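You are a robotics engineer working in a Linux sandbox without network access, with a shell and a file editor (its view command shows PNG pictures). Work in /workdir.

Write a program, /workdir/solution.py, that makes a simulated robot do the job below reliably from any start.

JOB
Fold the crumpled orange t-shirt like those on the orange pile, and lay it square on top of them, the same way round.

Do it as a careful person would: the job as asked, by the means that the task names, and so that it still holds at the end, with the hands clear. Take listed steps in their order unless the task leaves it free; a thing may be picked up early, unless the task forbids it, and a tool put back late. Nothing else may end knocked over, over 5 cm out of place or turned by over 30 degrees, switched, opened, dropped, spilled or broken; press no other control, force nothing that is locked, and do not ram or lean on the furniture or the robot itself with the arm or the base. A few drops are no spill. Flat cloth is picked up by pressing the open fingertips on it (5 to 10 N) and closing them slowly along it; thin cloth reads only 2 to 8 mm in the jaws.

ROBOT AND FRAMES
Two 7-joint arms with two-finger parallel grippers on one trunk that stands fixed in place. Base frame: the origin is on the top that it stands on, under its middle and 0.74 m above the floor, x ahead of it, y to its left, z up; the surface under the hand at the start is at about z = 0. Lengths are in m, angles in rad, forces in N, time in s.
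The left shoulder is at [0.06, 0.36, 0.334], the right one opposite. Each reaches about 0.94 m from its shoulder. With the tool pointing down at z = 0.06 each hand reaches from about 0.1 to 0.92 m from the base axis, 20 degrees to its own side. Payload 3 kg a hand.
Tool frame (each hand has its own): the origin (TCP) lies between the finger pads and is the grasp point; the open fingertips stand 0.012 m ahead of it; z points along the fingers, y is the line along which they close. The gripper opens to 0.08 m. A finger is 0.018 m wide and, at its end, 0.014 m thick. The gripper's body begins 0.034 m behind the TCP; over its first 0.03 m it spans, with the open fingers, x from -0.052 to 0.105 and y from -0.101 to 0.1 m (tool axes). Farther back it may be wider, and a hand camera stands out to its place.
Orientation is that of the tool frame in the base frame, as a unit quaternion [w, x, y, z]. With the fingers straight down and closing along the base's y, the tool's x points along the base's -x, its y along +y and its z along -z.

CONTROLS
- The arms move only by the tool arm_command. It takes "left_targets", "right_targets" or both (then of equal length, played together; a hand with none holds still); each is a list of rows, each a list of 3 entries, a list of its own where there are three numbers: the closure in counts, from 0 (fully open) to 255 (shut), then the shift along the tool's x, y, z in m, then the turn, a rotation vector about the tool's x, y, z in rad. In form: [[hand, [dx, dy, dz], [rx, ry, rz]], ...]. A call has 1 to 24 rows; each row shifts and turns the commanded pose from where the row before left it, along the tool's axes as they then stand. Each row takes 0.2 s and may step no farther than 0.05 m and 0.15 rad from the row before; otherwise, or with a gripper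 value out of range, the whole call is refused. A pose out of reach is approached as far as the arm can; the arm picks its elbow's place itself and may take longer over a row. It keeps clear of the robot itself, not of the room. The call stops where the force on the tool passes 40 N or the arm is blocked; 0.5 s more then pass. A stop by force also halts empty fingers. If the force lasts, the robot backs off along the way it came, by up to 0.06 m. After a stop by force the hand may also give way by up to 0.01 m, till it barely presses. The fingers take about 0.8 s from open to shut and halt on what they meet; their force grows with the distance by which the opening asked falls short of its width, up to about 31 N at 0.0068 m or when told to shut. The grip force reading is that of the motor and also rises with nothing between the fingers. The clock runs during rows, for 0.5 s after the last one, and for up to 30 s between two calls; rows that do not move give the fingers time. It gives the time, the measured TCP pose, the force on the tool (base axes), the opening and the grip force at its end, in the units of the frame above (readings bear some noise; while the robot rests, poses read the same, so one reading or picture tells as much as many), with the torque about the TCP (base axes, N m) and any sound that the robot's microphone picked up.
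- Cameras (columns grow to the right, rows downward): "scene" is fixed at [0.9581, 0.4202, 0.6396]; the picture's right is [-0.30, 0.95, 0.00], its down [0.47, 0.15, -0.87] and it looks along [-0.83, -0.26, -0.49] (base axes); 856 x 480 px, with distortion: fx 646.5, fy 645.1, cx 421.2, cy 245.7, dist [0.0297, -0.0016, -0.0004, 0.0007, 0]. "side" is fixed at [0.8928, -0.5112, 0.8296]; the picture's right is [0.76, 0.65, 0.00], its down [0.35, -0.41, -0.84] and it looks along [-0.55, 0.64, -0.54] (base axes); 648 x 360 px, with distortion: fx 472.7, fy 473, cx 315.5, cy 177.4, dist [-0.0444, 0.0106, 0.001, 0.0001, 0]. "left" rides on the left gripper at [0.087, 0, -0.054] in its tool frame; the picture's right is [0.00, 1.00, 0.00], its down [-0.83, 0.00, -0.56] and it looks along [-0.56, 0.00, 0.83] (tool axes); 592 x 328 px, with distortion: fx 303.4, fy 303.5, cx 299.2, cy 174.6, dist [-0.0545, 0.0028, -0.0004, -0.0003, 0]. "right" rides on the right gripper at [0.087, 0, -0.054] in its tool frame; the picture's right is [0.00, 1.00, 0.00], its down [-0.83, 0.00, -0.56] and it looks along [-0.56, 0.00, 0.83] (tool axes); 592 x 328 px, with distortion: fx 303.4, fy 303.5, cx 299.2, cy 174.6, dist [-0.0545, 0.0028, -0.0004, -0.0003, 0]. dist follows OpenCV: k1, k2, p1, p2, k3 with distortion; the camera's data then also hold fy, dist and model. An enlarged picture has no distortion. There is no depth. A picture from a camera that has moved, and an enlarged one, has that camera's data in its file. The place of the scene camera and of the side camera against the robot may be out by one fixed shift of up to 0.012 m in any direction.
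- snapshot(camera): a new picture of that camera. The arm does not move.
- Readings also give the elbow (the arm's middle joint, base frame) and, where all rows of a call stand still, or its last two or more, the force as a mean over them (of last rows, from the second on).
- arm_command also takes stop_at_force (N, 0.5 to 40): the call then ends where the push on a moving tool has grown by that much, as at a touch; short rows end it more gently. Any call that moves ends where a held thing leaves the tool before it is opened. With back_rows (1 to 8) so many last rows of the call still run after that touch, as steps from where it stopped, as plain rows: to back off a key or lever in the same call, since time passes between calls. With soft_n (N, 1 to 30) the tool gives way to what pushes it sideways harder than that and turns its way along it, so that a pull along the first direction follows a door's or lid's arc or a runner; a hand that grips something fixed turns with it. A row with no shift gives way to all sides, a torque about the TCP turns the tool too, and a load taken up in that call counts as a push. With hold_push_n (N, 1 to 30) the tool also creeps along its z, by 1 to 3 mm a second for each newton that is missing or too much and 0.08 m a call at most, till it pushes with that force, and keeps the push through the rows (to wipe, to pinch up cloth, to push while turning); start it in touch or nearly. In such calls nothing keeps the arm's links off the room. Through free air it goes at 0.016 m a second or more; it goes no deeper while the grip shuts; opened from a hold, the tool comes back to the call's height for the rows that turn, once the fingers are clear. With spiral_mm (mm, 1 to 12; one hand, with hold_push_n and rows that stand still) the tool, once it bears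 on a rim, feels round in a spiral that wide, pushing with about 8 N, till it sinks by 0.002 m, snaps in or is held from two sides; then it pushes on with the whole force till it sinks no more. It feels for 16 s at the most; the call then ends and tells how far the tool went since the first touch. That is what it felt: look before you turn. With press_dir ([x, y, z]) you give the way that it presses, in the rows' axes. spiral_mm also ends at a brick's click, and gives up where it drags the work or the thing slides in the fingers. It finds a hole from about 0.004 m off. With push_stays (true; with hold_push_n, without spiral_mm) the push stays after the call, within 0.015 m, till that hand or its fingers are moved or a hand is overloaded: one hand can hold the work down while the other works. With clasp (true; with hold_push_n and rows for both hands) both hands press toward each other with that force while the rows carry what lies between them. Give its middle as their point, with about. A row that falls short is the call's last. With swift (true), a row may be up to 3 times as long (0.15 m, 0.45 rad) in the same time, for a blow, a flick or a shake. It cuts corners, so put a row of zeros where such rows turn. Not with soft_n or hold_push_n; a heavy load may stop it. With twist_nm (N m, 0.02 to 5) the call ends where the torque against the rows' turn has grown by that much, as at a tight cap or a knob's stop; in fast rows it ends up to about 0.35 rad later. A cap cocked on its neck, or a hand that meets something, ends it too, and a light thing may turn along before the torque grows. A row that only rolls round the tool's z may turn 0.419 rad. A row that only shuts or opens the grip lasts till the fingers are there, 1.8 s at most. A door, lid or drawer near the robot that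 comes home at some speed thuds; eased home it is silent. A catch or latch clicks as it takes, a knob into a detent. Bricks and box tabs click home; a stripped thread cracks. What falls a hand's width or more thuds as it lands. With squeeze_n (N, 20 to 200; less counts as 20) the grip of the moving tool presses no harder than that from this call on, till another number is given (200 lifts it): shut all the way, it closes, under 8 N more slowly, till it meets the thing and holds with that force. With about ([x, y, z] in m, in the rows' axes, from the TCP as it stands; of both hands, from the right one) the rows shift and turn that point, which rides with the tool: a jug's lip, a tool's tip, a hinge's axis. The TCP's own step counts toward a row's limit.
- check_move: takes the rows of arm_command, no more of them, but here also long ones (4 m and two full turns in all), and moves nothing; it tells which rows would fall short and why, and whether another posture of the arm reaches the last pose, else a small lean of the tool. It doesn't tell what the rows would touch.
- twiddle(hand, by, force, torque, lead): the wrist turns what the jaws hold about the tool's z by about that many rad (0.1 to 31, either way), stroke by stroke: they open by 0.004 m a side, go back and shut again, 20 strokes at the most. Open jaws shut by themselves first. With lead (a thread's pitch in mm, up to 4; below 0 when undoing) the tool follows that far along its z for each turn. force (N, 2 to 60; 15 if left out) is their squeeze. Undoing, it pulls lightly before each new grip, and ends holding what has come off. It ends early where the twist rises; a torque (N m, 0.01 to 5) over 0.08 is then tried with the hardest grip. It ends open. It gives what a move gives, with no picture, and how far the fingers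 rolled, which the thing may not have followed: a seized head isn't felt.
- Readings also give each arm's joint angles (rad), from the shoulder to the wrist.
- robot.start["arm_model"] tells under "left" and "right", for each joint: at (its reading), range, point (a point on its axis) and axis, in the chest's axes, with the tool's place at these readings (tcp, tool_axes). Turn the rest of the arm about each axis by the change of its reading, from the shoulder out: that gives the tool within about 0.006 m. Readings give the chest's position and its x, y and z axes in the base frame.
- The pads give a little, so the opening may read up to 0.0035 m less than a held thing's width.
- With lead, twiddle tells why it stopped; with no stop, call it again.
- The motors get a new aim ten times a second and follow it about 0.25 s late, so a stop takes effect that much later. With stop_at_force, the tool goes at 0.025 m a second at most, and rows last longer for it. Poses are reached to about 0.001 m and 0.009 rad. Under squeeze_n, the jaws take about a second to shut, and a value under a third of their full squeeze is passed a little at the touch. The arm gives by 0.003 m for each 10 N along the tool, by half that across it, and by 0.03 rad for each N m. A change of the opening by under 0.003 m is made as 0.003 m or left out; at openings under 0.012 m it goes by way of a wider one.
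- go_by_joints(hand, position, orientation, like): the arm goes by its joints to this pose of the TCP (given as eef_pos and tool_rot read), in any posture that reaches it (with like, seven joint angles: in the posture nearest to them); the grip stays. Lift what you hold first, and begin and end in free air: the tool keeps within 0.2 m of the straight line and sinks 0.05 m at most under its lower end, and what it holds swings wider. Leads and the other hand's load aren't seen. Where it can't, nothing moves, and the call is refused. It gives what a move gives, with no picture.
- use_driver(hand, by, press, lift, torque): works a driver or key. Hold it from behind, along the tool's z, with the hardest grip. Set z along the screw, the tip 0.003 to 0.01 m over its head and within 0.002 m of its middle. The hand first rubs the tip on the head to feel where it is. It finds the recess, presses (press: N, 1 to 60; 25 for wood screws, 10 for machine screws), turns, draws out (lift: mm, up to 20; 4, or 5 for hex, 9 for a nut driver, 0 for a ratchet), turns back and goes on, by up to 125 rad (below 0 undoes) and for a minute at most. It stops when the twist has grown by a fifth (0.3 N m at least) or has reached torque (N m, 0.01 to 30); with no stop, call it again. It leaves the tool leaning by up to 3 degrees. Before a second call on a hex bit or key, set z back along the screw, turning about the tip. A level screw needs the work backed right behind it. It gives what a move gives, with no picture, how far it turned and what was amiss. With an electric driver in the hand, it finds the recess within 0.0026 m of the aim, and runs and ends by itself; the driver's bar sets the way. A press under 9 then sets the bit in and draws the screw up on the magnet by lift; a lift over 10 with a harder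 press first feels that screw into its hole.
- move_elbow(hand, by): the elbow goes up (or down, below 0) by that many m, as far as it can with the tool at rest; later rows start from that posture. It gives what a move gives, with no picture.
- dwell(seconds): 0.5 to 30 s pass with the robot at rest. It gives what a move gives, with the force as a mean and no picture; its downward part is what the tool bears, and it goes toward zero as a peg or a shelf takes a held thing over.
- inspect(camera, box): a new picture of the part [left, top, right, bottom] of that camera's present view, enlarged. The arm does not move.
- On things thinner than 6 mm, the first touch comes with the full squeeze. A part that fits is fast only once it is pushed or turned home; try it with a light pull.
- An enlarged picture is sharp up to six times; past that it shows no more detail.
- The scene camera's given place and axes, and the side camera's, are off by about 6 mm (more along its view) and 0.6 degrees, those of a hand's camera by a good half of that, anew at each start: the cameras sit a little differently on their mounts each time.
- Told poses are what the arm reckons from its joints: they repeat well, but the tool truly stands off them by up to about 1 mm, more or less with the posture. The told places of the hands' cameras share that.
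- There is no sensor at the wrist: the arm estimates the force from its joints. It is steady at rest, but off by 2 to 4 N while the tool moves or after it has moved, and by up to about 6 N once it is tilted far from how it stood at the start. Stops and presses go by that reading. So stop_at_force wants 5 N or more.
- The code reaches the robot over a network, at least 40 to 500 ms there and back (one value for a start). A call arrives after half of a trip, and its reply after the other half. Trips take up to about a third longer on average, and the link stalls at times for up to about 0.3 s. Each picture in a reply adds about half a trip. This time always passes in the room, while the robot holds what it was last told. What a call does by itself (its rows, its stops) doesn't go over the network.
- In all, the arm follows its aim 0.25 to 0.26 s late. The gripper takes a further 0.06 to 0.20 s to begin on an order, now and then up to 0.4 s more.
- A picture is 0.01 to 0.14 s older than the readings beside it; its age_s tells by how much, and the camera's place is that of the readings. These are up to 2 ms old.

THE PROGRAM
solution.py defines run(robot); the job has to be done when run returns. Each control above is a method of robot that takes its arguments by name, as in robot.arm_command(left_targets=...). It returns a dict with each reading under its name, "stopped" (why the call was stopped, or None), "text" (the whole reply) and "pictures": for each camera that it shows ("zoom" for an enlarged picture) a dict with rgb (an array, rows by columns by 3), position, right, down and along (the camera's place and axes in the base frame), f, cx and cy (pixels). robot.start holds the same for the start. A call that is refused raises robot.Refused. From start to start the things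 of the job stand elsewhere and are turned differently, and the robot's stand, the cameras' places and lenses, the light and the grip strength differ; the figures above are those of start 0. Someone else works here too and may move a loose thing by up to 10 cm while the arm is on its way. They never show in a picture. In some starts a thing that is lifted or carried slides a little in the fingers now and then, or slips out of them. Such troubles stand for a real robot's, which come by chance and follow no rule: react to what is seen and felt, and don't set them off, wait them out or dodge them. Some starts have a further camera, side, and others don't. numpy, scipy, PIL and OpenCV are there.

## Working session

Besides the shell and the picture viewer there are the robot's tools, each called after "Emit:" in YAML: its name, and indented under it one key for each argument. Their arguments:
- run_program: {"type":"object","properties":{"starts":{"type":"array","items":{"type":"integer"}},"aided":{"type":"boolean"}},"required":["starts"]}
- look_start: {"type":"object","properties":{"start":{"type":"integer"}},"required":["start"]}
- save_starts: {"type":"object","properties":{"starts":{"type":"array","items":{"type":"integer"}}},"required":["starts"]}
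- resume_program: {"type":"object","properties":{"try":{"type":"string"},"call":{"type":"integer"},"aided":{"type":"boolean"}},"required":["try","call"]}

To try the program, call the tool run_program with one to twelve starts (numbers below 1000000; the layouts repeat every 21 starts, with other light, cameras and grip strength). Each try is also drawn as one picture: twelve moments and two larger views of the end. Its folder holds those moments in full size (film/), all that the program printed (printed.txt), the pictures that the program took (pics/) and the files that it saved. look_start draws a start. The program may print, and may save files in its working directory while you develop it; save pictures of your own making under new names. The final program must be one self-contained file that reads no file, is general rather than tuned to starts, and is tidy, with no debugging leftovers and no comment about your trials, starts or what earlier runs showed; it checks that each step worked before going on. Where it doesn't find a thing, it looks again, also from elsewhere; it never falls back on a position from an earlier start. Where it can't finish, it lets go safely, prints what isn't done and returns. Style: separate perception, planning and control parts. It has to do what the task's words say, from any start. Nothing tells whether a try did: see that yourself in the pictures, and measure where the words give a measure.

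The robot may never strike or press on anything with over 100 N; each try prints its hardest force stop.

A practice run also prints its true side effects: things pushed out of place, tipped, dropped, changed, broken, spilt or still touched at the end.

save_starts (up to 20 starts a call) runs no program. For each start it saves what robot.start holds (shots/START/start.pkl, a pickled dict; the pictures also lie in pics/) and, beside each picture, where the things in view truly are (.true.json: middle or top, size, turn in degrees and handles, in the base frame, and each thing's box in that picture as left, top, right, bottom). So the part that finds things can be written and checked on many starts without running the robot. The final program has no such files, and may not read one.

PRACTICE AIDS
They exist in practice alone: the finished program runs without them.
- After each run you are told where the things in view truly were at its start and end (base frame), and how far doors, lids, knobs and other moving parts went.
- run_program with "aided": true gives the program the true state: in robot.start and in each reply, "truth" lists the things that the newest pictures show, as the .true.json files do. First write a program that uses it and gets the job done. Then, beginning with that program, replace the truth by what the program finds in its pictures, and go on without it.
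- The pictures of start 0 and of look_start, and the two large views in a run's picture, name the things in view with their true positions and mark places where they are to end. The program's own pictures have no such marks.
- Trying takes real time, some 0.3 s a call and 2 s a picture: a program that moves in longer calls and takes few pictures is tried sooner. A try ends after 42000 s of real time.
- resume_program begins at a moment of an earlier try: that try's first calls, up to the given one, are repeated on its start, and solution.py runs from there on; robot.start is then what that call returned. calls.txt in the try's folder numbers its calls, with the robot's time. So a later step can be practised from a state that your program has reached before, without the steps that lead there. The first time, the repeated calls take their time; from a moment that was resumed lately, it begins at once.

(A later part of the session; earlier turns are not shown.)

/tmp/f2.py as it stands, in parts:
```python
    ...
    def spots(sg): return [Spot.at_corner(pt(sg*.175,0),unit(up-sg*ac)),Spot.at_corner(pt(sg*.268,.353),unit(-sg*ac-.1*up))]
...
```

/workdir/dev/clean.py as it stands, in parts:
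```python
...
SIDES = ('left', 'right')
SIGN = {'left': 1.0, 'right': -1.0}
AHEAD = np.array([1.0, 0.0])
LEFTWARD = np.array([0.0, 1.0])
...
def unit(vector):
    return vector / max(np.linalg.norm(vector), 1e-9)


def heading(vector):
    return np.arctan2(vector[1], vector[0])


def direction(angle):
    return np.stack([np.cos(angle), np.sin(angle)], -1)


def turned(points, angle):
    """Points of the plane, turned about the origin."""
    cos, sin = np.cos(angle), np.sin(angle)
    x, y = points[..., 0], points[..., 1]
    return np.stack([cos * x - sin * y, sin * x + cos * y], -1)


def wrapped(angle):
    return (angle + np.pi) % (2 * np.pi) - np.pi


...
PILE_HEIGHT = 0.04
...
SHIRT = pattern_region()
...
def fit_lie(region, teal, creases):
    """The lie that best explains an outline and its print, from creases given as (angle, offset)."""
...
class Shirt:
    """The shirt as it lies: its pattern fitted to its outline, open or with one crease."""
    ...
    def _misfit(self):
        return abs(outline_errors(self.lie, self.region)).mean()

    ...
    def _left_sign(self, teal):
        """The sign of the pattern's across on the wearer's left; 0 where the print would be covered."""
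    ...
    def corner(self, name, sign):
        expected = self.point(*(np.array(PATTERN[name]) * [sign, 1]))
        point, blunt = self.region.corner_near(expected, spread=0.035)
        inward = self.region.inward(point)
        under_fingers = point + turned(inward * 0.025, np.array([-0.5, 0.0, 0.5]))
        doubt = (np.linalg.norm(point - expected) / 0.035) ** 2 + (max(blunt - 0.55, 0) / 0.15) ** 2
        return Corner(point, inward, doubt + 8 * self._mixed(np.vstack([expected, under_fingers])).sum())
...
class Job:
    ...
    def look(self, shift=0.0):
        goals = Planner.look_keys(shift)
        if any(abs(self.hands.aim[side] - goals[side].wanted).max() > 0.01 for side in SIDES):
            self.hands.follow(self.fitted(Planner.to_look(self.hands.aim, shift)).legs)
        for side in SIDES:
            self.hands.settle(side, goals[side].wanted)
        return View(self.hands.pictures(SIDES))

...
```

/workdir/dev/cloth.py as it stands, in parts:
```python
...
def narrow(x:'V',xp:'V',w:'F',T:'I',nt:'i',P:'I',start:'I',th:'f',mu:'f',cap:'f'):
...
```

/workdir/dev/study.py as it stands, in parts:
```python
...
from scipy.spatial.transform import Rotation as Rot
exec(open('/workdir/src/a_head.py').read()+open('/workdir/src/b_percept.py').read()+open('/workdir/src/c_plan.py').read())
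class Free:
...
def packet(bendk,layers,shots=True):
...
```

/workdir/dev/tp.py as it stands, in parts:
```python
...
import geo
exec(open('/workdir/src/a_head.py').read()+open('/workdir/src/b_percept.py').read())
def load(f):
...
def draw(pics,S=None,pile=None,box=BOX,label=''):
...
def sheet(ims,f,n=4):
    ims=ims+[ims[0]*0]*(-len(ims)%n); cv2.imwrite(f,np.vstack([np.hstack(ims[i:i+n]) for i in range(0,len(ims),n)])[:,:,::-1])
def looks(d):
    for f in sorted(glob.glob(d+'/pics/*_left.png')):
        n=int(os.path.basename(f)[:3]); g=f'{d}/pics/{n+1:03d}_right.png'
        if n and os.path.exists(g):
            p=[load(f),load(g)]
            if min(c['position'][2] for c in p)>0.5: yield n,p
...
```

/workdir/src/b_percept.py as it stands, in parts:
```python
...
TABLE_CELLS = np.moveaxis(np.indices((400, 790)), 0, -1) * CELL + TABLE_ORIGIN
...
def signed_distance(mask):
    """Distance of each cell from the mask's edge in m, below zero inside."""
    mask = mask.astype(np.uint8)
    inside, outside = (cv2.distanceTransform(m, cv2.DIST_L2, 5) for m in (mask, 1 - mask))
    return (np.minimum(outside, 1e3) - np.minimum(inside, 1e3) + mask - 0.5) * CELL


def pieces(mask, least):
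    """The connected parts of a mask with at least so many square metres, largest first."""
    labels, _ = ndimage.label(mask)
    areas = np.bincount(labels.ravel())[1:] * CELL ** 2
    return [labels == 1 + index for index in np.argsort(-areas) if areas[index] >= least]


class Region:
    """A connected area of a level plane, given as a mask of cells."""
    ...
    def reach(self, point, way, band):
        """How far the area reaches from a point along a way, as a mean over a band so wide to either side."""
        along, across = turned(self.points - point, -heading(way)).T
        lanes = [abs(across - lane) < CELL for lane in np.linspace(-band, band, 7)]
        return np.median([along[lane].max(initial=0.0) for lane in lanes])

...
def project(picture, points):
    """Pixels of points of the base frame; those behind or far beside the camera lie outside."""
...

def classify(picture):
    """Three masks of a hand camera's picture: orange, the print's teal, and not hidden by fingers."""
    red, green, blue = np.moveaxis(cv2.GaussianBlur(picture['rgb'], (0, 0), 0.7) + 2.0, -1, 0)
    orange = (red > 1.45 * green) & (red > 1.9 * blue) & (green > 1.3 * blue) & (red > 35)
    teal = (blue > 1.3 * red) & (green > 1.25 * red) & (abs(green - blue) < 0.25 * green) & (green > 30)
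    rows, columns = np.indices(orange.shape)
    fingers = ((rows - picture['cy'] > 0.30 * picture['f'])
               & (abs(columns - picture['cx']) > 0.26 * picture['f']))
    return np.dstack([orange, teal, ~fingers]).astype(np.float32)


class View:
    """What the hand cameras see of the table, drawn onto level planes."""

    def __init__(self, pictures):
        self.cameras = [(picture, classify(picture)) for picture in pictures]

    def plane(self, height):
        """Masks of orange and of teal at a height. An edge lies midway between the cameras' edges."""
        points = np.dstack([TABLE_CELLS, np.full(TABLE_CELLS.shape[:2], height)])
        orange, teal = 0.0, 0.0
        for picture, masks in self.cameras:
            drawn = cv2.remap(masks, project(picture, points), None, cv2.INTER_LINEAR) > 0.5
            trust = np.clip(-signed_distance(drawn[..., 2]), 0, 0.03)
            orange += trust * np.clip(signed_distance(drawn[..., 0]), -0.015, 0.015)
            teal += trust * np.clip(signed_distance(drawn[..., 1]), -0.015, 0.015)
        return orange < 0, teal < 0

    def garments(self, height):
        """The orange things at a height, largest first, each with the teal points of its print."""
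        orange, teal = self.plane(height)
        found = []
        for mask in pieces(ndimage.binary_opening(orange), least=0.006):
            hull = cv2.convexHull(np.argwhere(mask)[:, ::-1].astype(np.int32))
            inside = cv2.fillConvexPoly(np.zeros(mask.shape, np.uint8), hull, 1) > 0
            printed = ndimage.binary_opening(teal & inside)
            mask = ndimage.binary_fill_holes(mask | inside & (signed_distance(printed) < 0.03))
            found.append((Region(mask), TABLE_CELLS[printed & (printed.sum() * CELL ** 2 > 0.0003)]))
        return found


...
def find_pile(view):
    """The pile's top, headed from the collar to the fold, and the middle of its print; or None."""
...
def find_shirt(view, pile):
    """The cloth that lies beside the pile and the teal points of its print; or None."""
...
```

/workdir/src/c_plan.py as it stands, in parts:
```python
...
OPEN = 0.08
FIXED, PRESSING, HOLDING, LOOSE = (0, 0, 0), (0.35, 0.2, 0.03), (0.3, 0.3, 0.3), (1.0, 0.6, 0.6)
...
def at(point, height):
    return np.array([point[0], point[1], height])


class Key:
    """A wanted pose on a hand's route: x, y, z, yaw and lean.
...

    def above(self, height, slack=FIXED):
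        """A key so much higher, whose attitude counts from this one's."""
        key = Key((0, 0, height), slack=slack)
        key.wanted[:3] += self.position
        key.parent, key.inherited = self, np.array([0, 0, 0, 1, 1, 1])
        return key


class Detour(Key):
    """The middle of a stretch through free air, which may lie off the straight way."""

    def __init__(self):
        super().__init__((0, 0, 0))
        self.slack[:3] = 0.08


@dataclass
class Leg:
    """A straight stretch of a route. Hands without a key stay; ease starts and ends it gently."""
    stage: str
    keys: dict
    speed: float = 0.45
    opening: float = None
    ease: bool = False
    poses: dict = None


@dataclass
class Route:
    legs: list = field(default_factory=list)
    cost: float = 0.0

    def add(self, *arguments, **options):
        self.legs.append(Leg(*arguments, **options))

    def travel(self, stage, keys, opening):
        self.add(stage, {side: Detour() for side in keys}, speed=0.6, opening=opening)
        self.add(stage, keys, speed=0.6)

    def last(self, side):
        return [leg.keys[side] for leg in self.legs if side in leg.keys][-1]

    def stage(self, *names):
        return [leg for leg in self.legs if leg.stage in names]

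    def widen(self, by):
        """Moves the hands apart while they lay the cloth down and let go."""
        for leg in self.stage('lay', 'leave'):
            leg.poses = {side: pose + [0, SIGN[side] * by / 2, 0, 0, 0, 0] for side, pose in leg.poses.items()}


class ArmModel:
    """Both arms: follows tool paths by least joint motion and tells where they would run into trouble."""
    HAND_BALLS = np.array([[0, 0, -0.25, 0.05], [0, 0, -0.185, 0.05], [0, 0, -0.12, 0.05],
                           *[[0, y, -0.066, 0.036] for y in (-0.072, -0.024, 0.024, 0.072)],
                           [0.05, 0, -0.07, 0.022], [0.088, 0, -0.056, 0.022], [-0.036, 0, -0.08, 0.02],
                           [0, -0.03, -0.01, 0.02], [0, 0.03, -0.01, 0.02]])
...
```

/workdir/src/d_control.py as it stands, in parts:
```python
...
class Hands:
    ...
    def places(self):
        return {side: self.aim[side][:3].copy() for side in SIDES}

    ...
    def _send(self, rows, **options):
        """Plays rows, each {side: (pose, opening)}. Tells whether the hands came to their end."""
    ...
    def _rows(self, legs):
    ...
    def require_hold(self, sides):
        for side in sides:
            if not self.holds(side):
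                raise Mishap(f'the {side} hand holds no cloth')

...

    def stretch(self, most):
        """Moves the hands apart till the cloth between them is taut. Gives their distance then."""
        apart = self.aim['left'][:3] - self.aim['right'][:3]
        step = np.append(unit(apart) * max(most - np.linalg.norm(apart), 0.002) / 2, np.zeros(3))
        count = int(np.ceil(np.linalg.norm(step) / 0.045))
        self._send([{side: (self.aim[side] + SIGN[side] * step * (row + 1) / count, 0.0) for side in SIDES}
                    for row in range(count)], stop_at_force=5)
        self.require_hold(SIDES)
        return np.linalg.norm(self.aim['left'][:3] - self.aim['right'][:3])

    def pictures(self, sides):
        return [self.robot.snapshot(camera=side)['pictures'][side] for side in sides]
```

View /tmp/a.png

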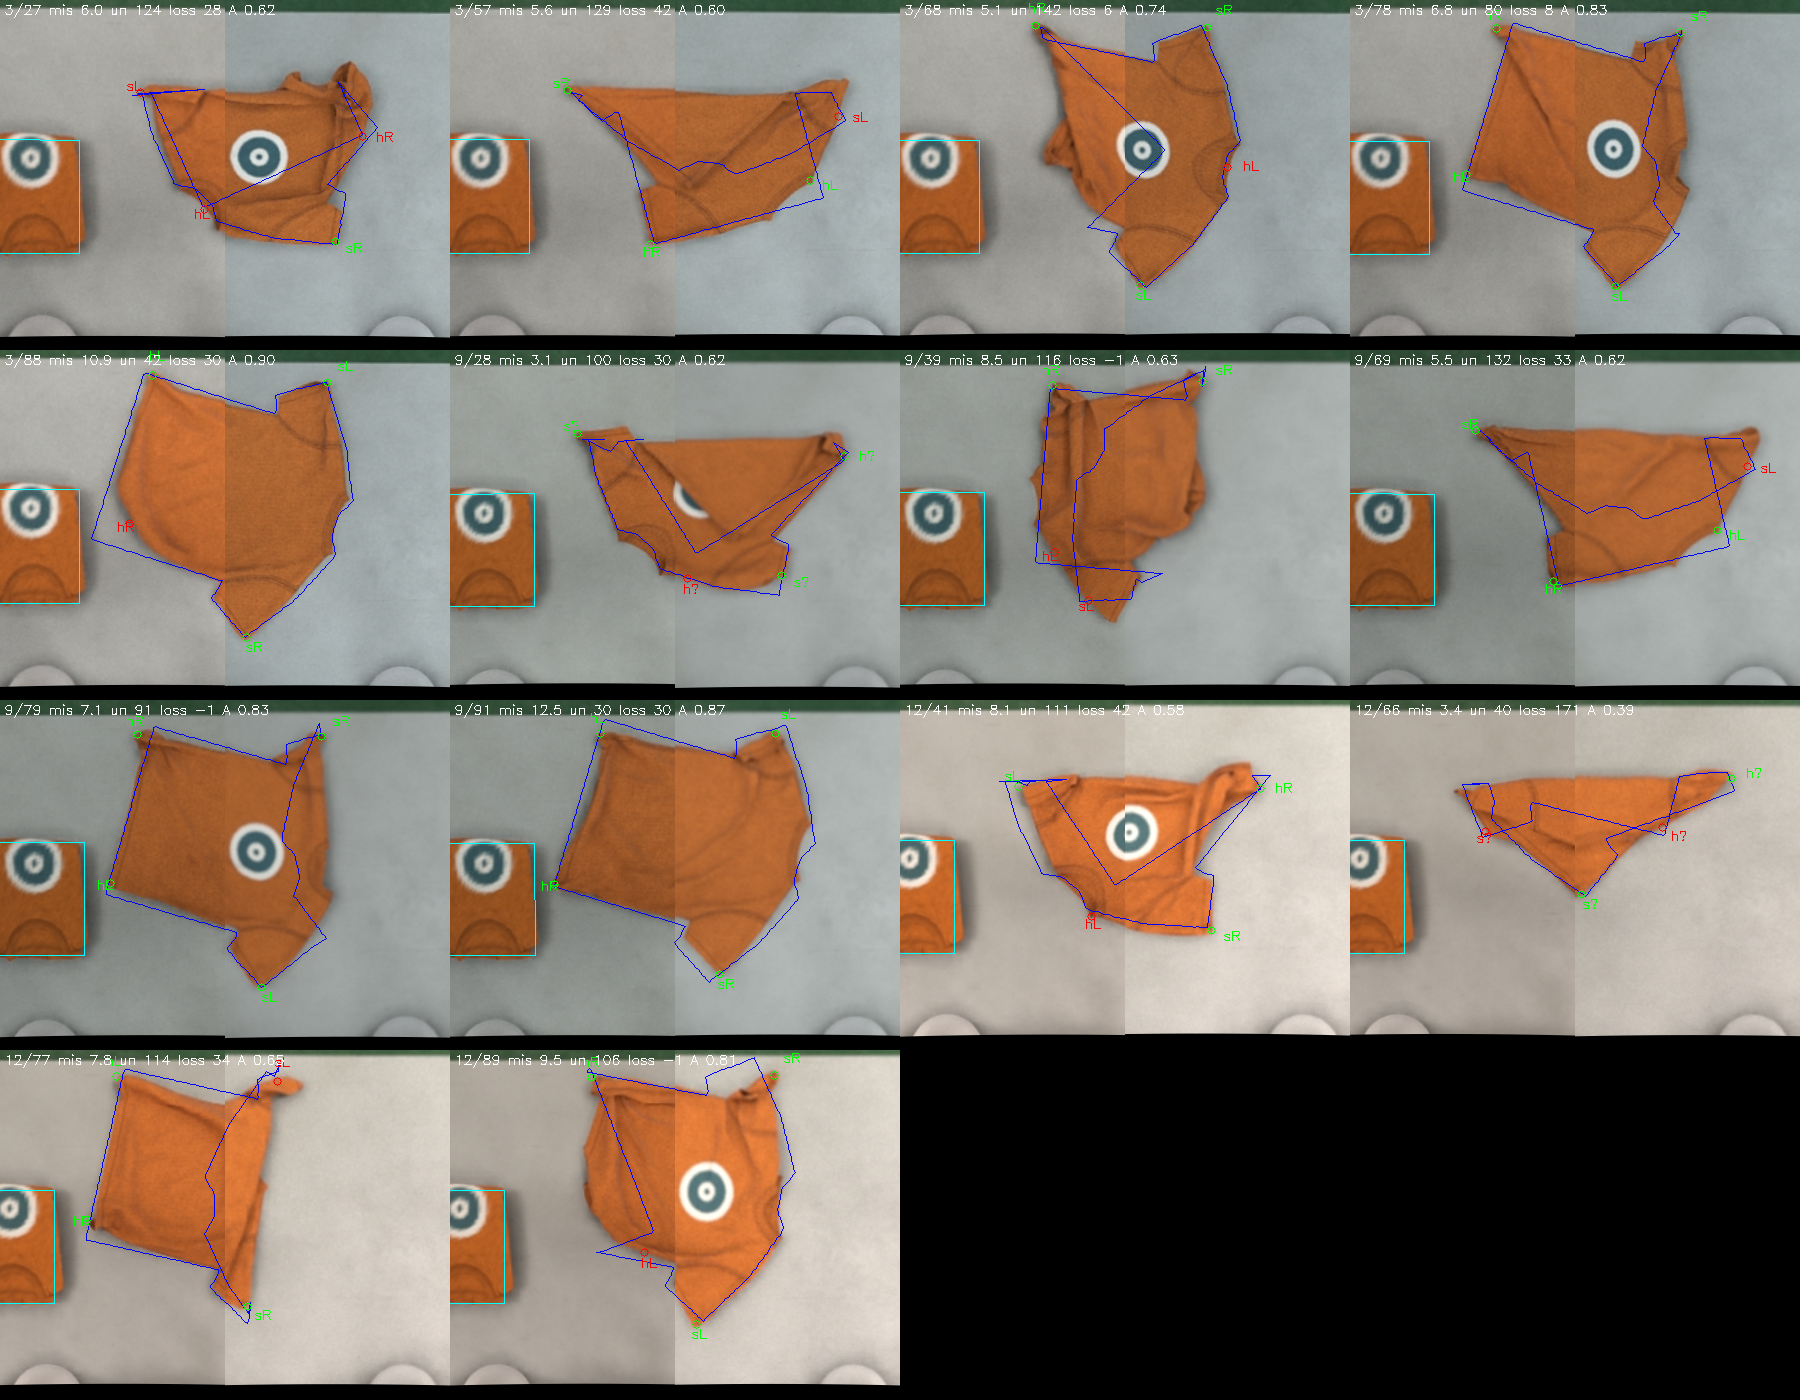

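```bash
cd /workdir; cat > /tmp/c1.py <<'E'
import sys; sys.path.insert(0,'/workdir/dev'); sys.argv=['x']
from tp import *
ims=[]
for d in sorted(glob.glob('runs/00[67]_*')):
    L=list(looks(d))
    if not L: continue
    n,p=L[0]
    for c in p:
        rgb=cv2.GaussianBlur(c['rgb'],(0,0),.7)+2.; g=np.median(rgb[(rgb.min(-1)>.6*rgb.max(-1))&(rgb.max(-1)>60)],axis=0); b=rgb/g
        o=(b[...,0]>1.45*b[...,1])&(b[...,0]>1.9*b[...,2]); t=(b[...,2]>1.25*b[...,0])&(b[...,1]>1.2*b[...,0])&(abs(b[...,1]-b[...,2])<.25*b[...,1]); t&=ndimage.binary_dilation(o,iterations=12)
        print(d[5:],g.round(),'orange',np.median(b[o],axis=0).round(2),'teal',np.median(b[t],axis=0).round(2),t.sum(),'floor',np.median(b[5:25,200:400].reshape(-1,3),axis=0).round(2))
    if d.startswith('runs/007'): ims.append(np.hstack([c['rgb'] for c in p]))
sheet(ims[:3],'/tmp/a.png',1)
E
python3 /tmp/c1.py
```

```text
007_start1 [169. 175. 168.] orange [0.93 0.51 0.24] teal [0.41 0.55 0.59] 167 floor [1.04 1.03 1.04]
007_start1 [191. 196. 183.] orange [0.93 0.53 0.28] teal [0.44 0.55 0.58] 144 floor [1.15 1.14 1.16]
007_start11 [221. 207. 187.] orange [1.14 0.65 0.3 ] teal [0.52 0.67 0.71] 117 floor [1.04 1.03 1.04]
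007_start11 [171. 161. 148.] orange [1.05 0.59 0.28] teal [0.46 0.6  0.64] 198 floor [1.04 1.04 1.05]
007_start12 [168. 160. 151.] orange [1.01 0.56 0.25] teal [0.43 0.59 0.62] 165 floor [1.01 1.01 1.01]
007_start12 [198. 191. 180.] orange [0.97 0.55 0.28] teal [0.47 0.59 0.63] 127 floor [1.08 1.07 1.08]
007_start3 [152. 150. 145.] orange [1.02 0.56 0.26] teal [0.45 0.61 0.66] 163 floor [1.   1.   1.01]
007_start3 [143. 151. 150.] orange [0.97 0.54 0.27] teal [0.43 0.56 0.61] 231 floor [1.06 1.06 1.07]
007_start4 [153. 160. 157.] orange [1.1  0.6  0.28] teal [0.45 0.61 0.66] 181 floor [1.07 1.06 1.07]
007_start4 [158. 156. 150.] orange [1.01 0.55 0.27] teal [0.41 0.54 0.58] 239 floor [1.06 1.06 1.06]
007_start9 [151. 156. 151.] orange [1.03 0.56 0.26] teal [0.44 0.6  0.64] 179 floor [1.04 1.03 1.03]
007_start9 [147. 151. 149.] orange [0.98 0.55 0.27] teal [0.45 0.58 0.62] 198 floor [1.04 1.05 1.05]
```

View /tmp/a.png

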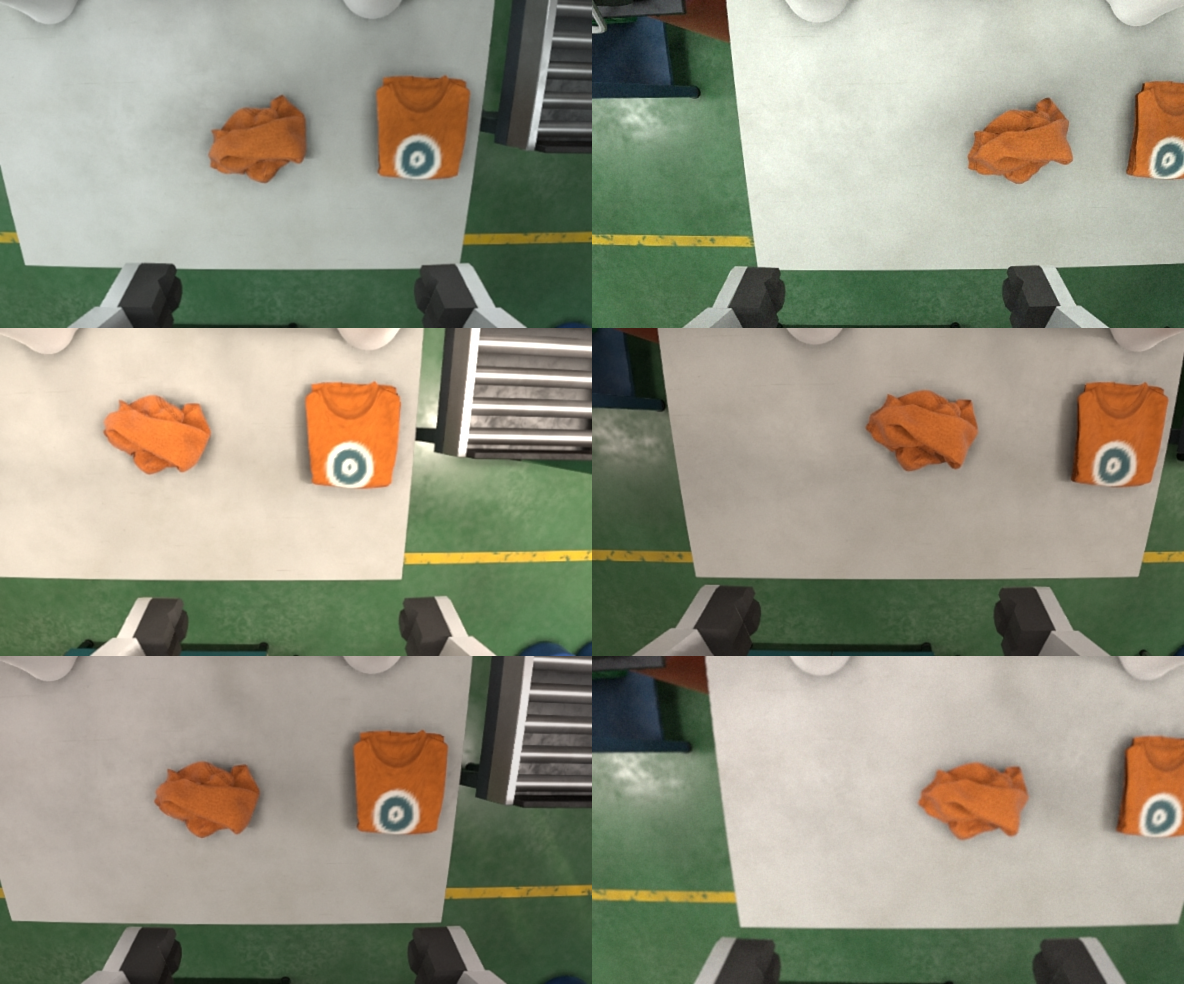

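```bash
cd /workdir; cp -r src /tmp/src_007; python3 - <<'E'
import re
p='src/b_percept.py'; s=open(p).read()
a=s.index('def classify'); b=s.index('    def garments')
s=s[:a]+'''def classify(picture):
    """Masks of a hand camera's picture: orange, the print's teal, the table's grey, and clear of the fingers."""
    rgb = cv2.GaussianBlur(picture['rgb'], (0, 0), 0.7) + 2.0
    pale = (rgb.min(-1) > 0.6 * rgb.max(-1)) & (rgb.max(-1) > 50)
    rgb /= np.median(rgb[pale], axis=0) if pale.any() else 160.0
    red, green, blue = np.moveaxis(rgb, -1, 0)
    orange = (red > 1.42 * green) & (red > 1.9 * blue) & (green > 1.3 * blue) & (red > 0.22)
    teal = (blue > 1.2 * red) & (green > 1.15 * red) & (abs(blue / green - 1.08) < 0.16) & (green > 0.2)
    grey = (rgb.min(-1) > 0.85 * rgb.max(-1)) & (green > 0.4)
    rows, columns = np.indices(orange.shape)
    fingers = ((rows - picture['cy'] > 0.30 * picture['f'])
               & (abs(columns - picture['cx']) > 0.26 * picture['f']))
    return np.dstack([orange, teal, grey, ~fingers]).astype(np.float32)


class View:
    """What the hand cameras see of the table, drawn onto level planes."""
    ORANGE, TEAL, GREY, CLEAR = range(4)

    def __init__(self, pictures):
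        self.cameras = [(picture, classify(picture)) for picture in pictures]

    def plane(self, height, colours):
        """Masks of some colours at a height. An edge lies midway between the cameras' edges."""
        points = np.dstack([TABLE_CELLS, np.full(TABLE_CELLS.shape[:2], height)])
        votes = 0.0
        for picture, masks in self.cameras:
            drawn = cv2.remap(masks, project(picture, points), None, cv2.INTER_LINEAR) > 0.5
            trust = np.clip(-signed_distance(drawn[..., self.CLEAR]), 0, 0.03)
            votes += trust * np.clip([signed_distance(drawn[..., colour]) for colour in colours], -0.015, 0.015)
        return votes < 0

    def table(self):
        top = self.plane(0.0, (self.ORANGE, self.GREY)).any(0)
        top = ndimage.binary_opening(ndimage.binary_closing(top, iterations=4), iterations=8)
        return Region(ndimage.binary_fill_holes(pieces(top, least=0)[0]))

'''+s[b:]
s=s.replace("orange, teal = self.plane(height)","orange, teal = self.plane(height, (self.ORANGE, self.TEAL))")
open(p,'w').write(s)
E
cat > /tmp/c2.py <<'E'
import sys; sys.path.insert(0,'/workdir/dev'); sys.argv=['x']
from tp import *
for d in sorted(glob.glob('runs/007_*')):
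    L=list(looks(d))
    for n,p in L[:1]+L[-1:]:
        t=time.time(); v=View(p); r=find_pile(v); T=v.table(); c=r[0].centre; m=c-[0,.4]
        sh=find_shirt(v,r[0])
        print(d[5:],n,c.round(3),r[0].size.round(3),np.degrees(r[0].angle).round(1),r[1].round(3),'far %.3f right %.3f'%(T.reach(m,AHEAD,.3),-.4-T.reach(m,-LEFTWARD,.15)),len(sh[1])*4e-6,'%.1f'%(time.time()-t))
E
python3 /tmp/c2.py
```

```text
007_start1 2 [0.364 0.478] [0.224 0.196] 0.0 [0.432 0.471] far 0.376 right -1.042 0.0 0.9
007_start1 82 [0.365 0.478] [0.226 0.196] 0.0 [0.433 0.472] far 0.375 right -1.042 0.0 0.7
007_start11 2 [0.32 0.32] [0.228 0.196] -0.0 [0.387 0.316] far 0.374 right -1.046 0.0 0.7
007_start11 178 [0.322 0.319] [0.228 0.19 ] 0.0 [0.388 0.315] far 0.372 right -1.041 0.0 0.7
007_start12 2 [0.368 0.432] [0.224 0.188] -0.0 [0.438 0.434] far 0.376 right -1.048 0.0 0.7
007_start12 89 [0.369 0.432] [0.226 0.188] -0.0 [0.437 0.434] far 0.377 right -1.048 0.0032559999999999998 0.7
007_start3 2 [0.366 0.389] [0.228 0.198] 0.0 [0.435 0.383] far 0.376 right -1.043 0.0 0.7
007_start3 88 [0.366 0.388] [0.228 0.196] -0.0 [0.435 0.383] far 0.374 right -1.042 0.0 0.7
007_start4 2 [0.322 0.332] [0.224 0.196] 0.0 [0.389 0.327] far 0.372 right -1.042 0.0 0.7
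007_start4 87 [0.323 0.332] [0.226 0.196] 0.0 [0.389 0.327] far 0.371 right -1.042 0.003044 0.7
007_start9 2 [0.362 0.38 ] [0.224 0.2  ] -0.0 [0.429 0.374] far 0.378 right -1.046 0.0 0.7
007_start9 91 [0.361 0.38 ] [0.222 0.2  ] -0.0 [0.43  0.374] far 0.379 right -1.046 0.0 0.7
```

```bash
cd /workdir; python3 - <<'E'
p='src/c_plan.py'; s=open(p).read()
a=s.index('@dataclass\nclass Spot:')
s=s[:a]+'''@dataclass
class Spot:
    """Where to pinch: the jaws close along the way inward, from that opening, on cloth that high."""
    point: np.ndarray
    inward: np.ndarray
    height: float = 0.0
    opening: float = 0.05

    @classmethod
    def at_corner(cls, point, inward, opening=0.05):
        return cls(point + (opening / 2 - 0.003) * inward, inward, opening=opening)


@dataclass
class Hold:
    """A way to hang the shirt between the hands, with its measures."""
    span: float             # the hands' distance, with the cloth taut
    depth: float            # how far the cloth hangs below them
    leftmost: float         # how far it reaches to the left of their middle
    drift: float = 0.0      # how far to the left of its end the laying starts


BY_DIAGONAL = Hold(0.55, 0.30, 0.30)
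BY_HEM = Hold(0.312, 0.45, 0.27)
HOLDS = {('hem', 'hem'): BY_HEM,
         ('hem', 'sleeve'): Hold(0.33, 0.49, 0.24, 0.1),
         ('sleeve', 'hem'): Hold(0.33, 0.49, 0.24, -0.1),
         ('sleeve', 'sleeve'): Hold(0.47, 0.353, 0.27)}


class Planner:
    """Draws up the routes of the job's moves, in a work area beside the pile."""
    HANG_HEIGHT = 0.62
    TRAIL_HEIGHT = 0.27
    TRAIL_LINE = 0.42
    RELEASE_HEIGHT = 0.02

    def __init__(self, pile, table):
        self.pile = pile
        self.left_edge = pile.centre[1] - 0.125
        inside = np.array([self.TRAIL_LINE, self.left_edge - 0.28])
        self.far_edge = inside[0] + table.reach(inside, AHEAD, 0.3)
        self.right_edge = inside[1] - table.reach(inside, -LEFTWARD, 0.12)
        self.middle = np.array([self.TRAIL_LINE, min(0.0, inside[1])])

    @staticmethod
    def look_keys(shift=0.0):
        return {side: Key((0.363, SIGN[side] * 0.2 + shift, 0.64), 0.0, (-0.35, 0.0), FIXED) for side in SIDES}

    @staticmethod
    def aside_key(side):
        """Out of the other hand's way, looking at the work area."""
        return Key((0.40, SIGN[side] * 0.38, 0.58), 0.0, (-0.3, -SIGN[side] * 0.4), FIXED)

    @staticmethod
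    def _reach(route, spots):
        """Down to the spots from above. Gives the grasps."""
        grasps = {side: Key(at(spot.point, spot.height + 0.021), heading(spot.inward), slack=PRESSING)
                  for side, spot in spots.items()}
        route.travel('reach', {side: key.above(0.1, HOLDING) for side, key in grasps.items()},
                     max(spot.opening for spot in spots.values()))
        route.add('reach', {side: key.above(0.03) for side, key in grasps.items()}, speed=0.35)
        route.add('reach', grasps, speed=0.15)
        return grasps

    @staticmethod
    def _let_go(route, ends):
        route.add('leave', ends, opening=0.035)
        route.add('leave', {side: key.above(0.04) for side, key in ends.items()}, speed=0.2)
        route.add('leave', {side: key.above(0.13, LOOSE) for side, key in ends.items()})

    @classmethod
    def _finish(cls, route):
        """Both hands let go, rise clear of the cloth and go back to look."""
        cls._let_go(route, {side: route.last(side) for side in SIDES})
        route.travel('return', cls.look_keys(), OPEN)
        return route

    @classmethod
    def to_look(cls, poses, shift=0.0):
        route = Route()
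        low = {side: Key(pose[:3], pose[3], pose[4:], FIXED) for side, pose in poses.items() if pose[2] < 0.15}
        if low:
            cls._let_go(route, low)
        route.travel('return', cls.look_keys(shift), OPEN)
        return route

    def put_down(self, poses, holding):
        """The hands that hold cloth lower it onto the work area; a free hand gets out of the way."""
        route = Route()
        now = {side: Key(pose[:3], pose[3], pose[4:], FIXED) for side, pose in poses.items()}
        for side in set(SIDES) - set(holding):
            route.add('lay', {side: now[side].above(0.08, LOOSE)})
            route.travel('lay', {side: self.aside_key(side)}, OPEN)
        shift = self.middle - np.mean([poses[side][:2] for side in holding], axis=0)
        for height in (max(poses[side][2] for side in holding), 0.06):
            route.add('lay', {side: Key(at(poses[side][:2] + shift, height), grasp=now[side]) for side in holding},
                      speed=0.25)
        return route

    # ---- spreading

    def trail(self, spot):
        """The right hand hangs the cloth up and drags it to the right, so that its lowest point trails."""
        route = Route()
        route.add('reach', {'left': self.aside_key('left')}, speed=0.6)
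        grasp = self._reach(route, {'right': spot})['right']
        start = np.array([self.TRAIL_LINE, min(0.12, self.left_edge - 0.15)])
        end = np.array([self.TRAIL_LINE, max(start[1] - 0.56, self.right_edge + 0.07)])
        turn = wrapped(2 * (np.pi / 2 - heading(spot.inward))) / 2
        route.add('lift', {'right': Key(at((2 * spot.point + start) / 3, 0.33), turn / 2, grasp=grasp)})
        route.add('lift', {'right': Key(at(start, self.HANG_HEIGHT), turn, grasp=grasp)}, speed=0.3, ease=True)
        for stage, point, height in (('lay', (start + end) / 2, self.TRAIL_HEIGHT + 0.04),
                                     ('lay', end, self.TRAIL_HEIGHT), ('leave', end, 0.06)):
            route.add(stage, {'right': Key(at(point, height), turn, grasp=grasp)}, speed=0.35)
        self._let_go(route, {'right': route.last('right')})
        return route

    def _path_away(self, hold):
        """The way of the hands' middle as they lay the cloth down, going away: x, y, z and pitch."""
        end = min(0.31 + hold.depth, 0.68, self.far_edge - 0.045)
        start = max(end - hold.depth - 0.05, 0.24)
        y = min(-hold.drift / 2, self.left_edge - hold.leftmost - max(hold.drift, 0))
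        bends = [(0.27, hold.drift, 0.6), (0.57, 0, 0.42)] if hold.drift else []
        return [(start, y + hold.drift, hold.depth + 0.04, 0.0),
                *[(start + share * (end - start), y + drift, rest * hold.depth, 0.1) for share, drift, rest in bends],
                (end - 0.06, y, 0.07, 0.3), (end, y, self.RELEASE_HEIGHT, 0.25)]

    def _path_toward(self, hold):
        """The same, coming toward the robot."""
        end = min(0.25, self.far_edge - hold.depth - 0.02)
        y = min(0.0, self.left_edge - hold.leftmost)
        return [(end + hold.depth + 0.08, y, hold.depth + 0.04, -0.6),
                (end + 0.075, y, 0.07, 0.0), (end, y, self.RELEASE_HEIGHT, 0.0)]

    def spread(self, spots, places, hold):
        """Both hands hang the cloth up by two points and lay it down, dragging it straight.

        A hand without a spot holds its point already. The route has the cloth taut from its laying on.
        """
        route = Route()
        grasps = self._reach(route, spots)
        points = {side: spots[side].point if side in spots else places[side][:2] for side in SIDES}
        between, line = (points['left'] + points['right']) / 2, points['left'] - points['right']
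        swing = wrapped(np.pi / 2 - heading(line))
        way, path = (-1, self._path_toward(hold)) if hold is BY_HEM else (1, self._path_away(hold))

        def yaw(side, share):
            """Turned so far toward the yaw at which the pleat in the jaws points at the other hand."""
            if side not in spots:
                return -SIGN[side] * np.pi / 2
            facing = -SIGN[side] * np.pi / 2 - swing
            return share * (swing + wrapped(2 * (facing - heading(spots[side].inward))) / 2)

        def keys(x, y, z, pitch=0.0, span=hold.span, share=1.0, toe=0.0, slack=HOLDING, play=0.0):
            half = direction(np.pi / 2 - (1 - share) * swing) * span / 2
            return {side: Key(at([x, y] + SIGN[side] * half, z), yaw(side, share) - SIGN[side] * way * toe,
                              -AHEAD * pitch, slack, grasps.get(side), play) for side in SIDES}

        slack_span = min(np.linalg.norm(line), hold.span - 0.04)
        top = np.array([np.clip(path[0][0], 0.34, 0.5), path[0][1]])
        first_height = max([0.55 * hold.depth] + [places[side][2] for side in SIDES if side not in spots])
        route.add('lift', keys(*(0.6 * between + 0.4 * top), first_height, span=slack_span, share=0.4,
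                               slack=LOOSE, play=0.015), speed=0.35)
        route.add('lift', keys(*top, hold.depth + 0.09, span=slack_span, slack=LOOSE), speed=0.35)
        route.add('stretch', keys(*top, hold.depth + 0.09, slack=LOOSE))
        route.add('lay', keys(*path[0], slack=LOOSE), speed=0.22, ease=True)
        for point in path[1:-1]:
            route.add('lay', keys(*point), speed=0.3)
        route.add('lay', keys(*path[-1], toe=0.4), speed=0.15)
        return self._finish(route)

    # ---- folding

    def fold(self, spots, ends, turns):
        """Both hands carry their spots over to the ends, low enough not to roll the crease along."""
        route = Route()
        grasps = self._reach(route, spots)
        for stage, share, rise in (('lift', 0.25, 0.22), ('lift', 0.55, 0.3), ('lay', 1.0, 0.0)):
            keys = {}
            for side, spot in spots.items():
                way = ends[side] - spot.point
                height = self.RELEASE_HEIGHT + 0.004 + 2 * spot.height + rise * np.linalg.norm(way)
                keys[side] = Key(at(spot.point + share * way, height), share * turns[side],
                                 -unit(way) * 0.3 * share, HOLDING, grasps[side])
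            route.add(stage, keys, speed=0.2)
        return self._finish(route)

    def turn_onto_pile(self, spots, packet, end):
        """Both hands lift the packet by its fold and lay it, turned over, from the pile's collar end on.

        The point between the hands comes to the given end.
        """
        route = Route()
        grasps = self._reach(route, spots)
        turn = wrapped(self.pile.angle - packet.angle)
        way, length = direction(self.pile.angle), packet.size[0] - 0.035
        between = (spots['left'].point + spots['right'].point) / 2

        def keys(point, z, share=1.0, pitch=0.0):
            return {side: Key(at(point + turned(spot.point - between, share * turn), z), share * turn,
                              -way * pitch, HOLDING, grasps[side]) for side, spot in spots.items()}

        raised, clear = between + direction(packet.angle) * 0.5 * length, PILE_HEIGHT + length + 0.075
        start = end - way * (length + 0.01)
        route.add('lift', keys(raised, 0.75 * length, 0.0), speed=0.25)
        route.add('lift', keys(raised, clear, 0.0), speed=0.2)
        route.add('lay', keys(np.array([max(start[0], 0.33), start[1]]), clear, pitch=0.1), speed=0.2, ease=True)
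        route.add('lay', keys(start, clear - 0.02, pitch=0.4), speed=0.1, ease=True)
        route.add('lay', keys(end - way * 0.06, PILE_HEIGHT + 0.075, pitch=0.45), speed=0.15)
        route.add('lay', keys(end, PILE_HEIGHT + 0.035, pitch=0.3), speed=0.1)
        return self._finish(route)


def corner_pairs(shirt):
    """The pairs of corners, for the left and the right hand, by which to lay the shirt down, best first.

    Laid by its hem it falls flat, and face down if the wearer's left is in the left hand. The other
    pairs serve to bring both corners of the hem out, or to turn the shirt.
    """
    corners = {(name, sign): shirt.corner(name, sign) for name in ('hem', 'sleeve') for sign in (1, -1)}
    rated = []
    for left, right in itertools.permutations(corners, 2):
        names = (left[0], right[0])
        if names[0] != names[1] and left[1] != right[1]:
            continue
        line = corners[left].point - corners[right].point
        swing = wrapped(np.pi / 2 - heading(line))
        flips = (shirt.region.centre - corners[right].point) @ turned(line, -np.pi / 2) > 0
        if HOLDS[names] is BY_HEM:
            detour = {1: 0, 0: 3, -1: 13}[left[1] * shirt.left]
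        else:
            detour = 7 + 2 * (names[0] == names[1]) + 2 * (not flips)
        doubt = corners[left].doubt + corners[right].doubt
        if doubt < 10 and abs(swing) < 2.1:
            rated.append((doubt + detour + swing ** 2, {'left': corners[left], 'right': corners[right]}, HOLDS[names]))
    return [entry[1:] for entry in sorted(rated, key=lambda entry: entry[0])]
'''
s=s.replace('''    def widen(self, by):
        """Moves the hands apart while they lay the cloth down and let go."""
        for leg in self.stage('lay', 'leave'):
            leg.poses = {side: pose + [0, SIGN[side] * by / 2, 0, 0, 0, 0] for side, pose in leg.poses.items()}
''','''    def narrow(self, by):
        """Brings the hands closer while they lay the cloth down and let go."""
        for leg in self.stage('lay', 'leave'):
            leg.poses = {side: pose - [0, SIGN[side] * by / 2, 0, 0, 0, 0] for side, pose in leg.poses.items()}
''')
open(p,'w').write(s)

p='src/d_control.py'; s=open(p).read()
a=s.index('    def stretch'); b=s.index('    def pictures')
s=s[:a]+'''    def stretch(self, legs):
        """Moves the hands apart till the cloth between them is taut. Gives by how much it is short."""
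        rows = self._rows(legs)[:self.MOST_ROWS]
        whole = self._send(rows, stop_at_force=5)
        self.require_hold(SIDES)
        left_over = sum(SIGN[side] * (rows[-1][side][0] - self.aim[side])[1] for side in SIDES)
        return 0.0 if whole else left_over + 0.03

'''+s[b:]
open(p,'w').write(s)
E
sed -i "s/route.add('stretch', keys(\*top, hold.depth + 0.09, slack=LOOSE))/route.add('stretch', keys(*top, hold.depth + 0.09, slack=LOOSE), speed=0.2)/" src/c_plan.py; grep -n "'stretch'" src/c_plan.py; grep -n -A3 "stop_at_force" runs/007_start3/log.txt | cut -c1-220 | head -40
```

```text
447:        route.add('stretch', keys(*top, hold.depth + 0.09, slack=LOOSE), speed=0.2)
51:   _send 3 rows t=48.0 real=1029 SHORT stopped in row 2 (right hand): the force on the tool changed by as much as was asked; the  {'stop_at_force': 5}
52-        l p=[0.299, 0.155, 0.338] F=[1.4, -1.6, -0.9] w=0.0046 q=[0.5, -0.8, 0.2, 2.7, 0.1, 1.2, -1.0]
53-        r p=[0.301, -0.268, 0.336] F=[-0.4, 0.3, -1.3] w=0.0048 q=[0.4, -1.0, 0.0, 2.9, 0.0, 1.3, -1.2]
54-        [{'top_z': 0.348, 'own_corners': [[0.291, -0.252, 0.327], [0.336, -0.146, 0.333], [0.3, 0.172, 0.336], [0.238, -0.201, 0.001]], 'neck': [0.308, 0.042, 0.096]}] cpu 0.0
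--
111:   _send 3 rows t=104.4 real=2191 SHORT stopped in row 3 (right hand): the force on the tool changed by as much as was asked; the  {'stop_at_force': 5}
112-        l p=[0.3, 0.226, 0.338] F=[0.1, -1.2, -0.3] w=0.0042 q=[0.4, -0.9, 0.1, 2.8, 0.1, 1.2, -1.1]
113-        r p=[0.299, -0.339, 0.338] F=[-0.8, 1.3, -0.3] w=0.0037 q=[-0.3, -1.2, 0.3, 2.9, 0.3, 1.3, 1.3]
114-        [{'top_z': 0.351, 'own_corners': [[0.3, 0.247, 0.328], [0.273, -0.04, 0.146], [0.309, -0.357, 0.325], [0.298, 0.032, 0.02]], 'neck': [0.295, -0.228, 0.128]}] cpu 0.0
--
148:   _send 1 rows t=139.0 real=2634 ok {'stop_at_force': 5}
149-        l p=[0.301, 0.176, 0.563] F=[-0.6, 0.0, -0.7] w=0.0034 q=[0.4, -0.7, 0.2, 2.1, 0.1, 1.7, -1.1]
150-        r p=[0.301, -0.182, 0.562] F=[-0.1, 1.4, -1.3] w=0.0032 q=[0.5, -0.7, 0.1, 2.1, 0.0, 1.7, -1.2]
151-        [{'top_z': 0.57, 'own_corners': [[0.301, 0.201, 0.561], [0.309, 0.08, 0.294], [0.301, -0.045, 0.062], [0.304, -0.195, 0.556]], 'neck': [0.302, -0.203, 0.295]}] cpu 0.0
--
181:   _send 1 rows t=162.2 real=2928 ok {'stop_at_force': 5}
182-        l p=[0.3, 0.154, 0.565] F=[0.7, -1.6, -0.1] w=0.0034 q=[0.3, -0.7, 0.2, 2.1, 0.2, 1.7, -1.1]
183-        r p=[0.299, -0.206, 0.564] F=[-0.7, 0.9, -0.8] w=0.0040 q=[0.4, -0.8, 0.1, 2.2, 0.1, 1.8, -1.1]
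184-        [{'top_z': 0.577, 'own_corners': [[0.3, 0.175, 0.562], [0.256, 0.156, 0.281], [0.287, -0.086, 0.075], [0.293, -0.227, 0.558]], 'neck': [0.321, -0.222, 0.308]}] cpu 0.0
--
214:   _send 1 rows t=191.7 real=3313 ok {'stop_at_force': 5}
215-        l p=[0.3, 0.151, 0.562] F=[0.2, -1.0, -1.2] w=0.0030 q=[0.3, -0.7, 0.2, 2.1, 0.2, 1.7, -1.0]
216-        r p=[0.301, -0.206, 0.563] F=[-0.4, 1.6, -1.2] w=0.0040 q=[0.6, -0.8, -0.0, 2.2, -0.0, 1.8, -1.4]
217-        [{'top_z': 0.569, 'own_corners': [[0.356, 0.161, 0.245], [0.301, 0.151, 0.553], [0.313, -0.222, 0.554], [0.312, -0.074, 0.063]], 'neck': [0.276, -0.232, 0.299]}] cpu 0.0
--
247:   _send 1 rows t=219.0 real=3723 ok {'stop_at_force': 5}
248-        l p=[0.3, 0.151, 0.562] F=[-1.1, -1.5, -1.0] w=0.0039 q=[0.2, -0.7, 0.3, 2.1, 0.2, 1.8, -1.1]
249-        r p=[0.301, -0.209, 0.563] F=[-1.1, 1.0, 0.4] w=0.0040 q=[0.6, -0.8, 0.0, 2.2, 0.0, 1.8, -1.0]
250-        [{'top_z': 0.575, 'own_corners': [[0.336, 0.17, 0.253], [0.299, 0.162, 0.561], [0.302, -0.237, 0.565], [0.314, -0.087, 0.08]], 'neck': [0.29, -0.232, 0.318]}] cpu 0.0
```

```bash
cd /workdir; python3 - <<'E'
p='src/c_plan.py'; s=open(p).read()
a=s.index('    def above(self'); b=s.index('class Detour')
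s=s[:a]+'''    def shifted(self, offset, slack=FIXED):
        """A key so far from this one, whose attitude counts from this one's."""
        key = Key(self.position + offset, slack=slack)
        key.parent, key.inherited = self, np.array([0, 0, 0, 1, 1, 1])
        return key

    def above(self, height, slack=FIXED):
        return self.shifted((0, 0, height), slack)


'''+s[b:]
s=s.replace("""        route.add('stretch', keys(*top, hold.depth + 0.09, slack=LOOSE), speed=0.2)
""","""        route.add('stretch', {side: route.last(side).shifted((0, SIGN[side] * (hold.span - slack_span) / 2, 0))
                              for side in SIDES}, speed=0.2)
""")
open(p,'w').write(s)
p='src/d_control.py'; s=open(p).read(); s=s.replace('left_over + 0.03','left_over + 0.015'); open(p,'w').write(s)
E
cat > /tmp/c3.py <<'E'
import sys; sys.path.insert(0,'/workdir/dev'); sys.argv=['x']
from tp import *
DIAG=[(sg*.9+da,(np.array([-sg*.175,0])*-1*-1)@direction(0)*0+np.array([sg*.175,0])@direction(sg*.9+da)+do) for sg in(1,-1) for da in(-.1,0,.1) for do in(-.02,0,.02)]
DIAG=[(a,np.array([sg*.175,0])@direction(a)+do) if sg>0 else (a,np.array([-.175,0])@direction(a)+do) for sg in(1,-1) for a in sg*np.array([.8,.9,1.]) for do in(0,.02,.04)]
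ims=[]
for d,ns in (('3',(27,57)),('9',(28,69)),('12',(41,66)),('4',None),('1',None)):
    pile=None
    for n,p in looks('runs/007_start'+d):
        if ns and n not in ns: continue
        v=View(p); r=find_pile(v); pile=r[0] if r else pile; reg,teal=find_shirt(v,pile)
        if not .45<reg.area/SHIRT.area<.7: continue
        S=Shirt(reg,teal); m0=S.misfit; l0=S.lie; S.lie=fit_lie(reg,teal,DIAG); S.misfit=S._misfit(); S.left=S._left_sign(teal)
        print(d,n,'%.1f %.1f'%(m0*1e3,S.misfit*1e3),l0[3:].round(2),S.lie[3:].round(2)); ims.append(draw(p,S,pile,label=f'{d}/{n}'))
sheet(ims[:12],'/tmp/a.png')
E
python3 /tmp/c3.py
```

```text
3 27 5.9 6.5 [1.21 0.18 0.02 0.09 0.42] [1.16 0.16 0.02 0.07 0.35]
3 57 5.6 5.7 [ 1.3   0.26  0.04  0.03 -0.19] [1.18 0.22 0.02 0.03 0.45]
9 28 3.2 3.2 [1.02 0.14 0.02 0.04 0.19] [0.96 0.13 0.03 0.03 0.13]
9 69 5.4 5.2 [ 1.3   0.26  0.03  0.03 -0.2 ] [1.19 0.23 0.01 0.03 0.46]
12 41 8.2 8.2 [1.03 0.13 0.04 0.04 0.18] [1.05 0.13 0.04 0.05 0.2 ]
4 28 3.5 3.7 [1.05 0.16 0.   0.06 0.29] [1.01 0.15 0.01 0.06 0.25]
4 42 11.2 13.0 [ 1.35  0.28 -0.    0.03  0.19] [ 1.11  0.23 -0.    0.03  0.13]
4 45 11.0 12.9 [ 1.39  0.29 -0.    0.02  0.22] [ 1.12  0.23 -0.    0.03  0.14]
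4 47 10.5 13.0 [ 1.41  0.29 -0.    0.04  0.37] [ 1.1   0.23 -0.    0.03  0.11]
4 74 4.4 3.9 [1.08 0.19 0.07 0.01 0.09] [1.09 0.19 0.06 0.01 0.36]
```

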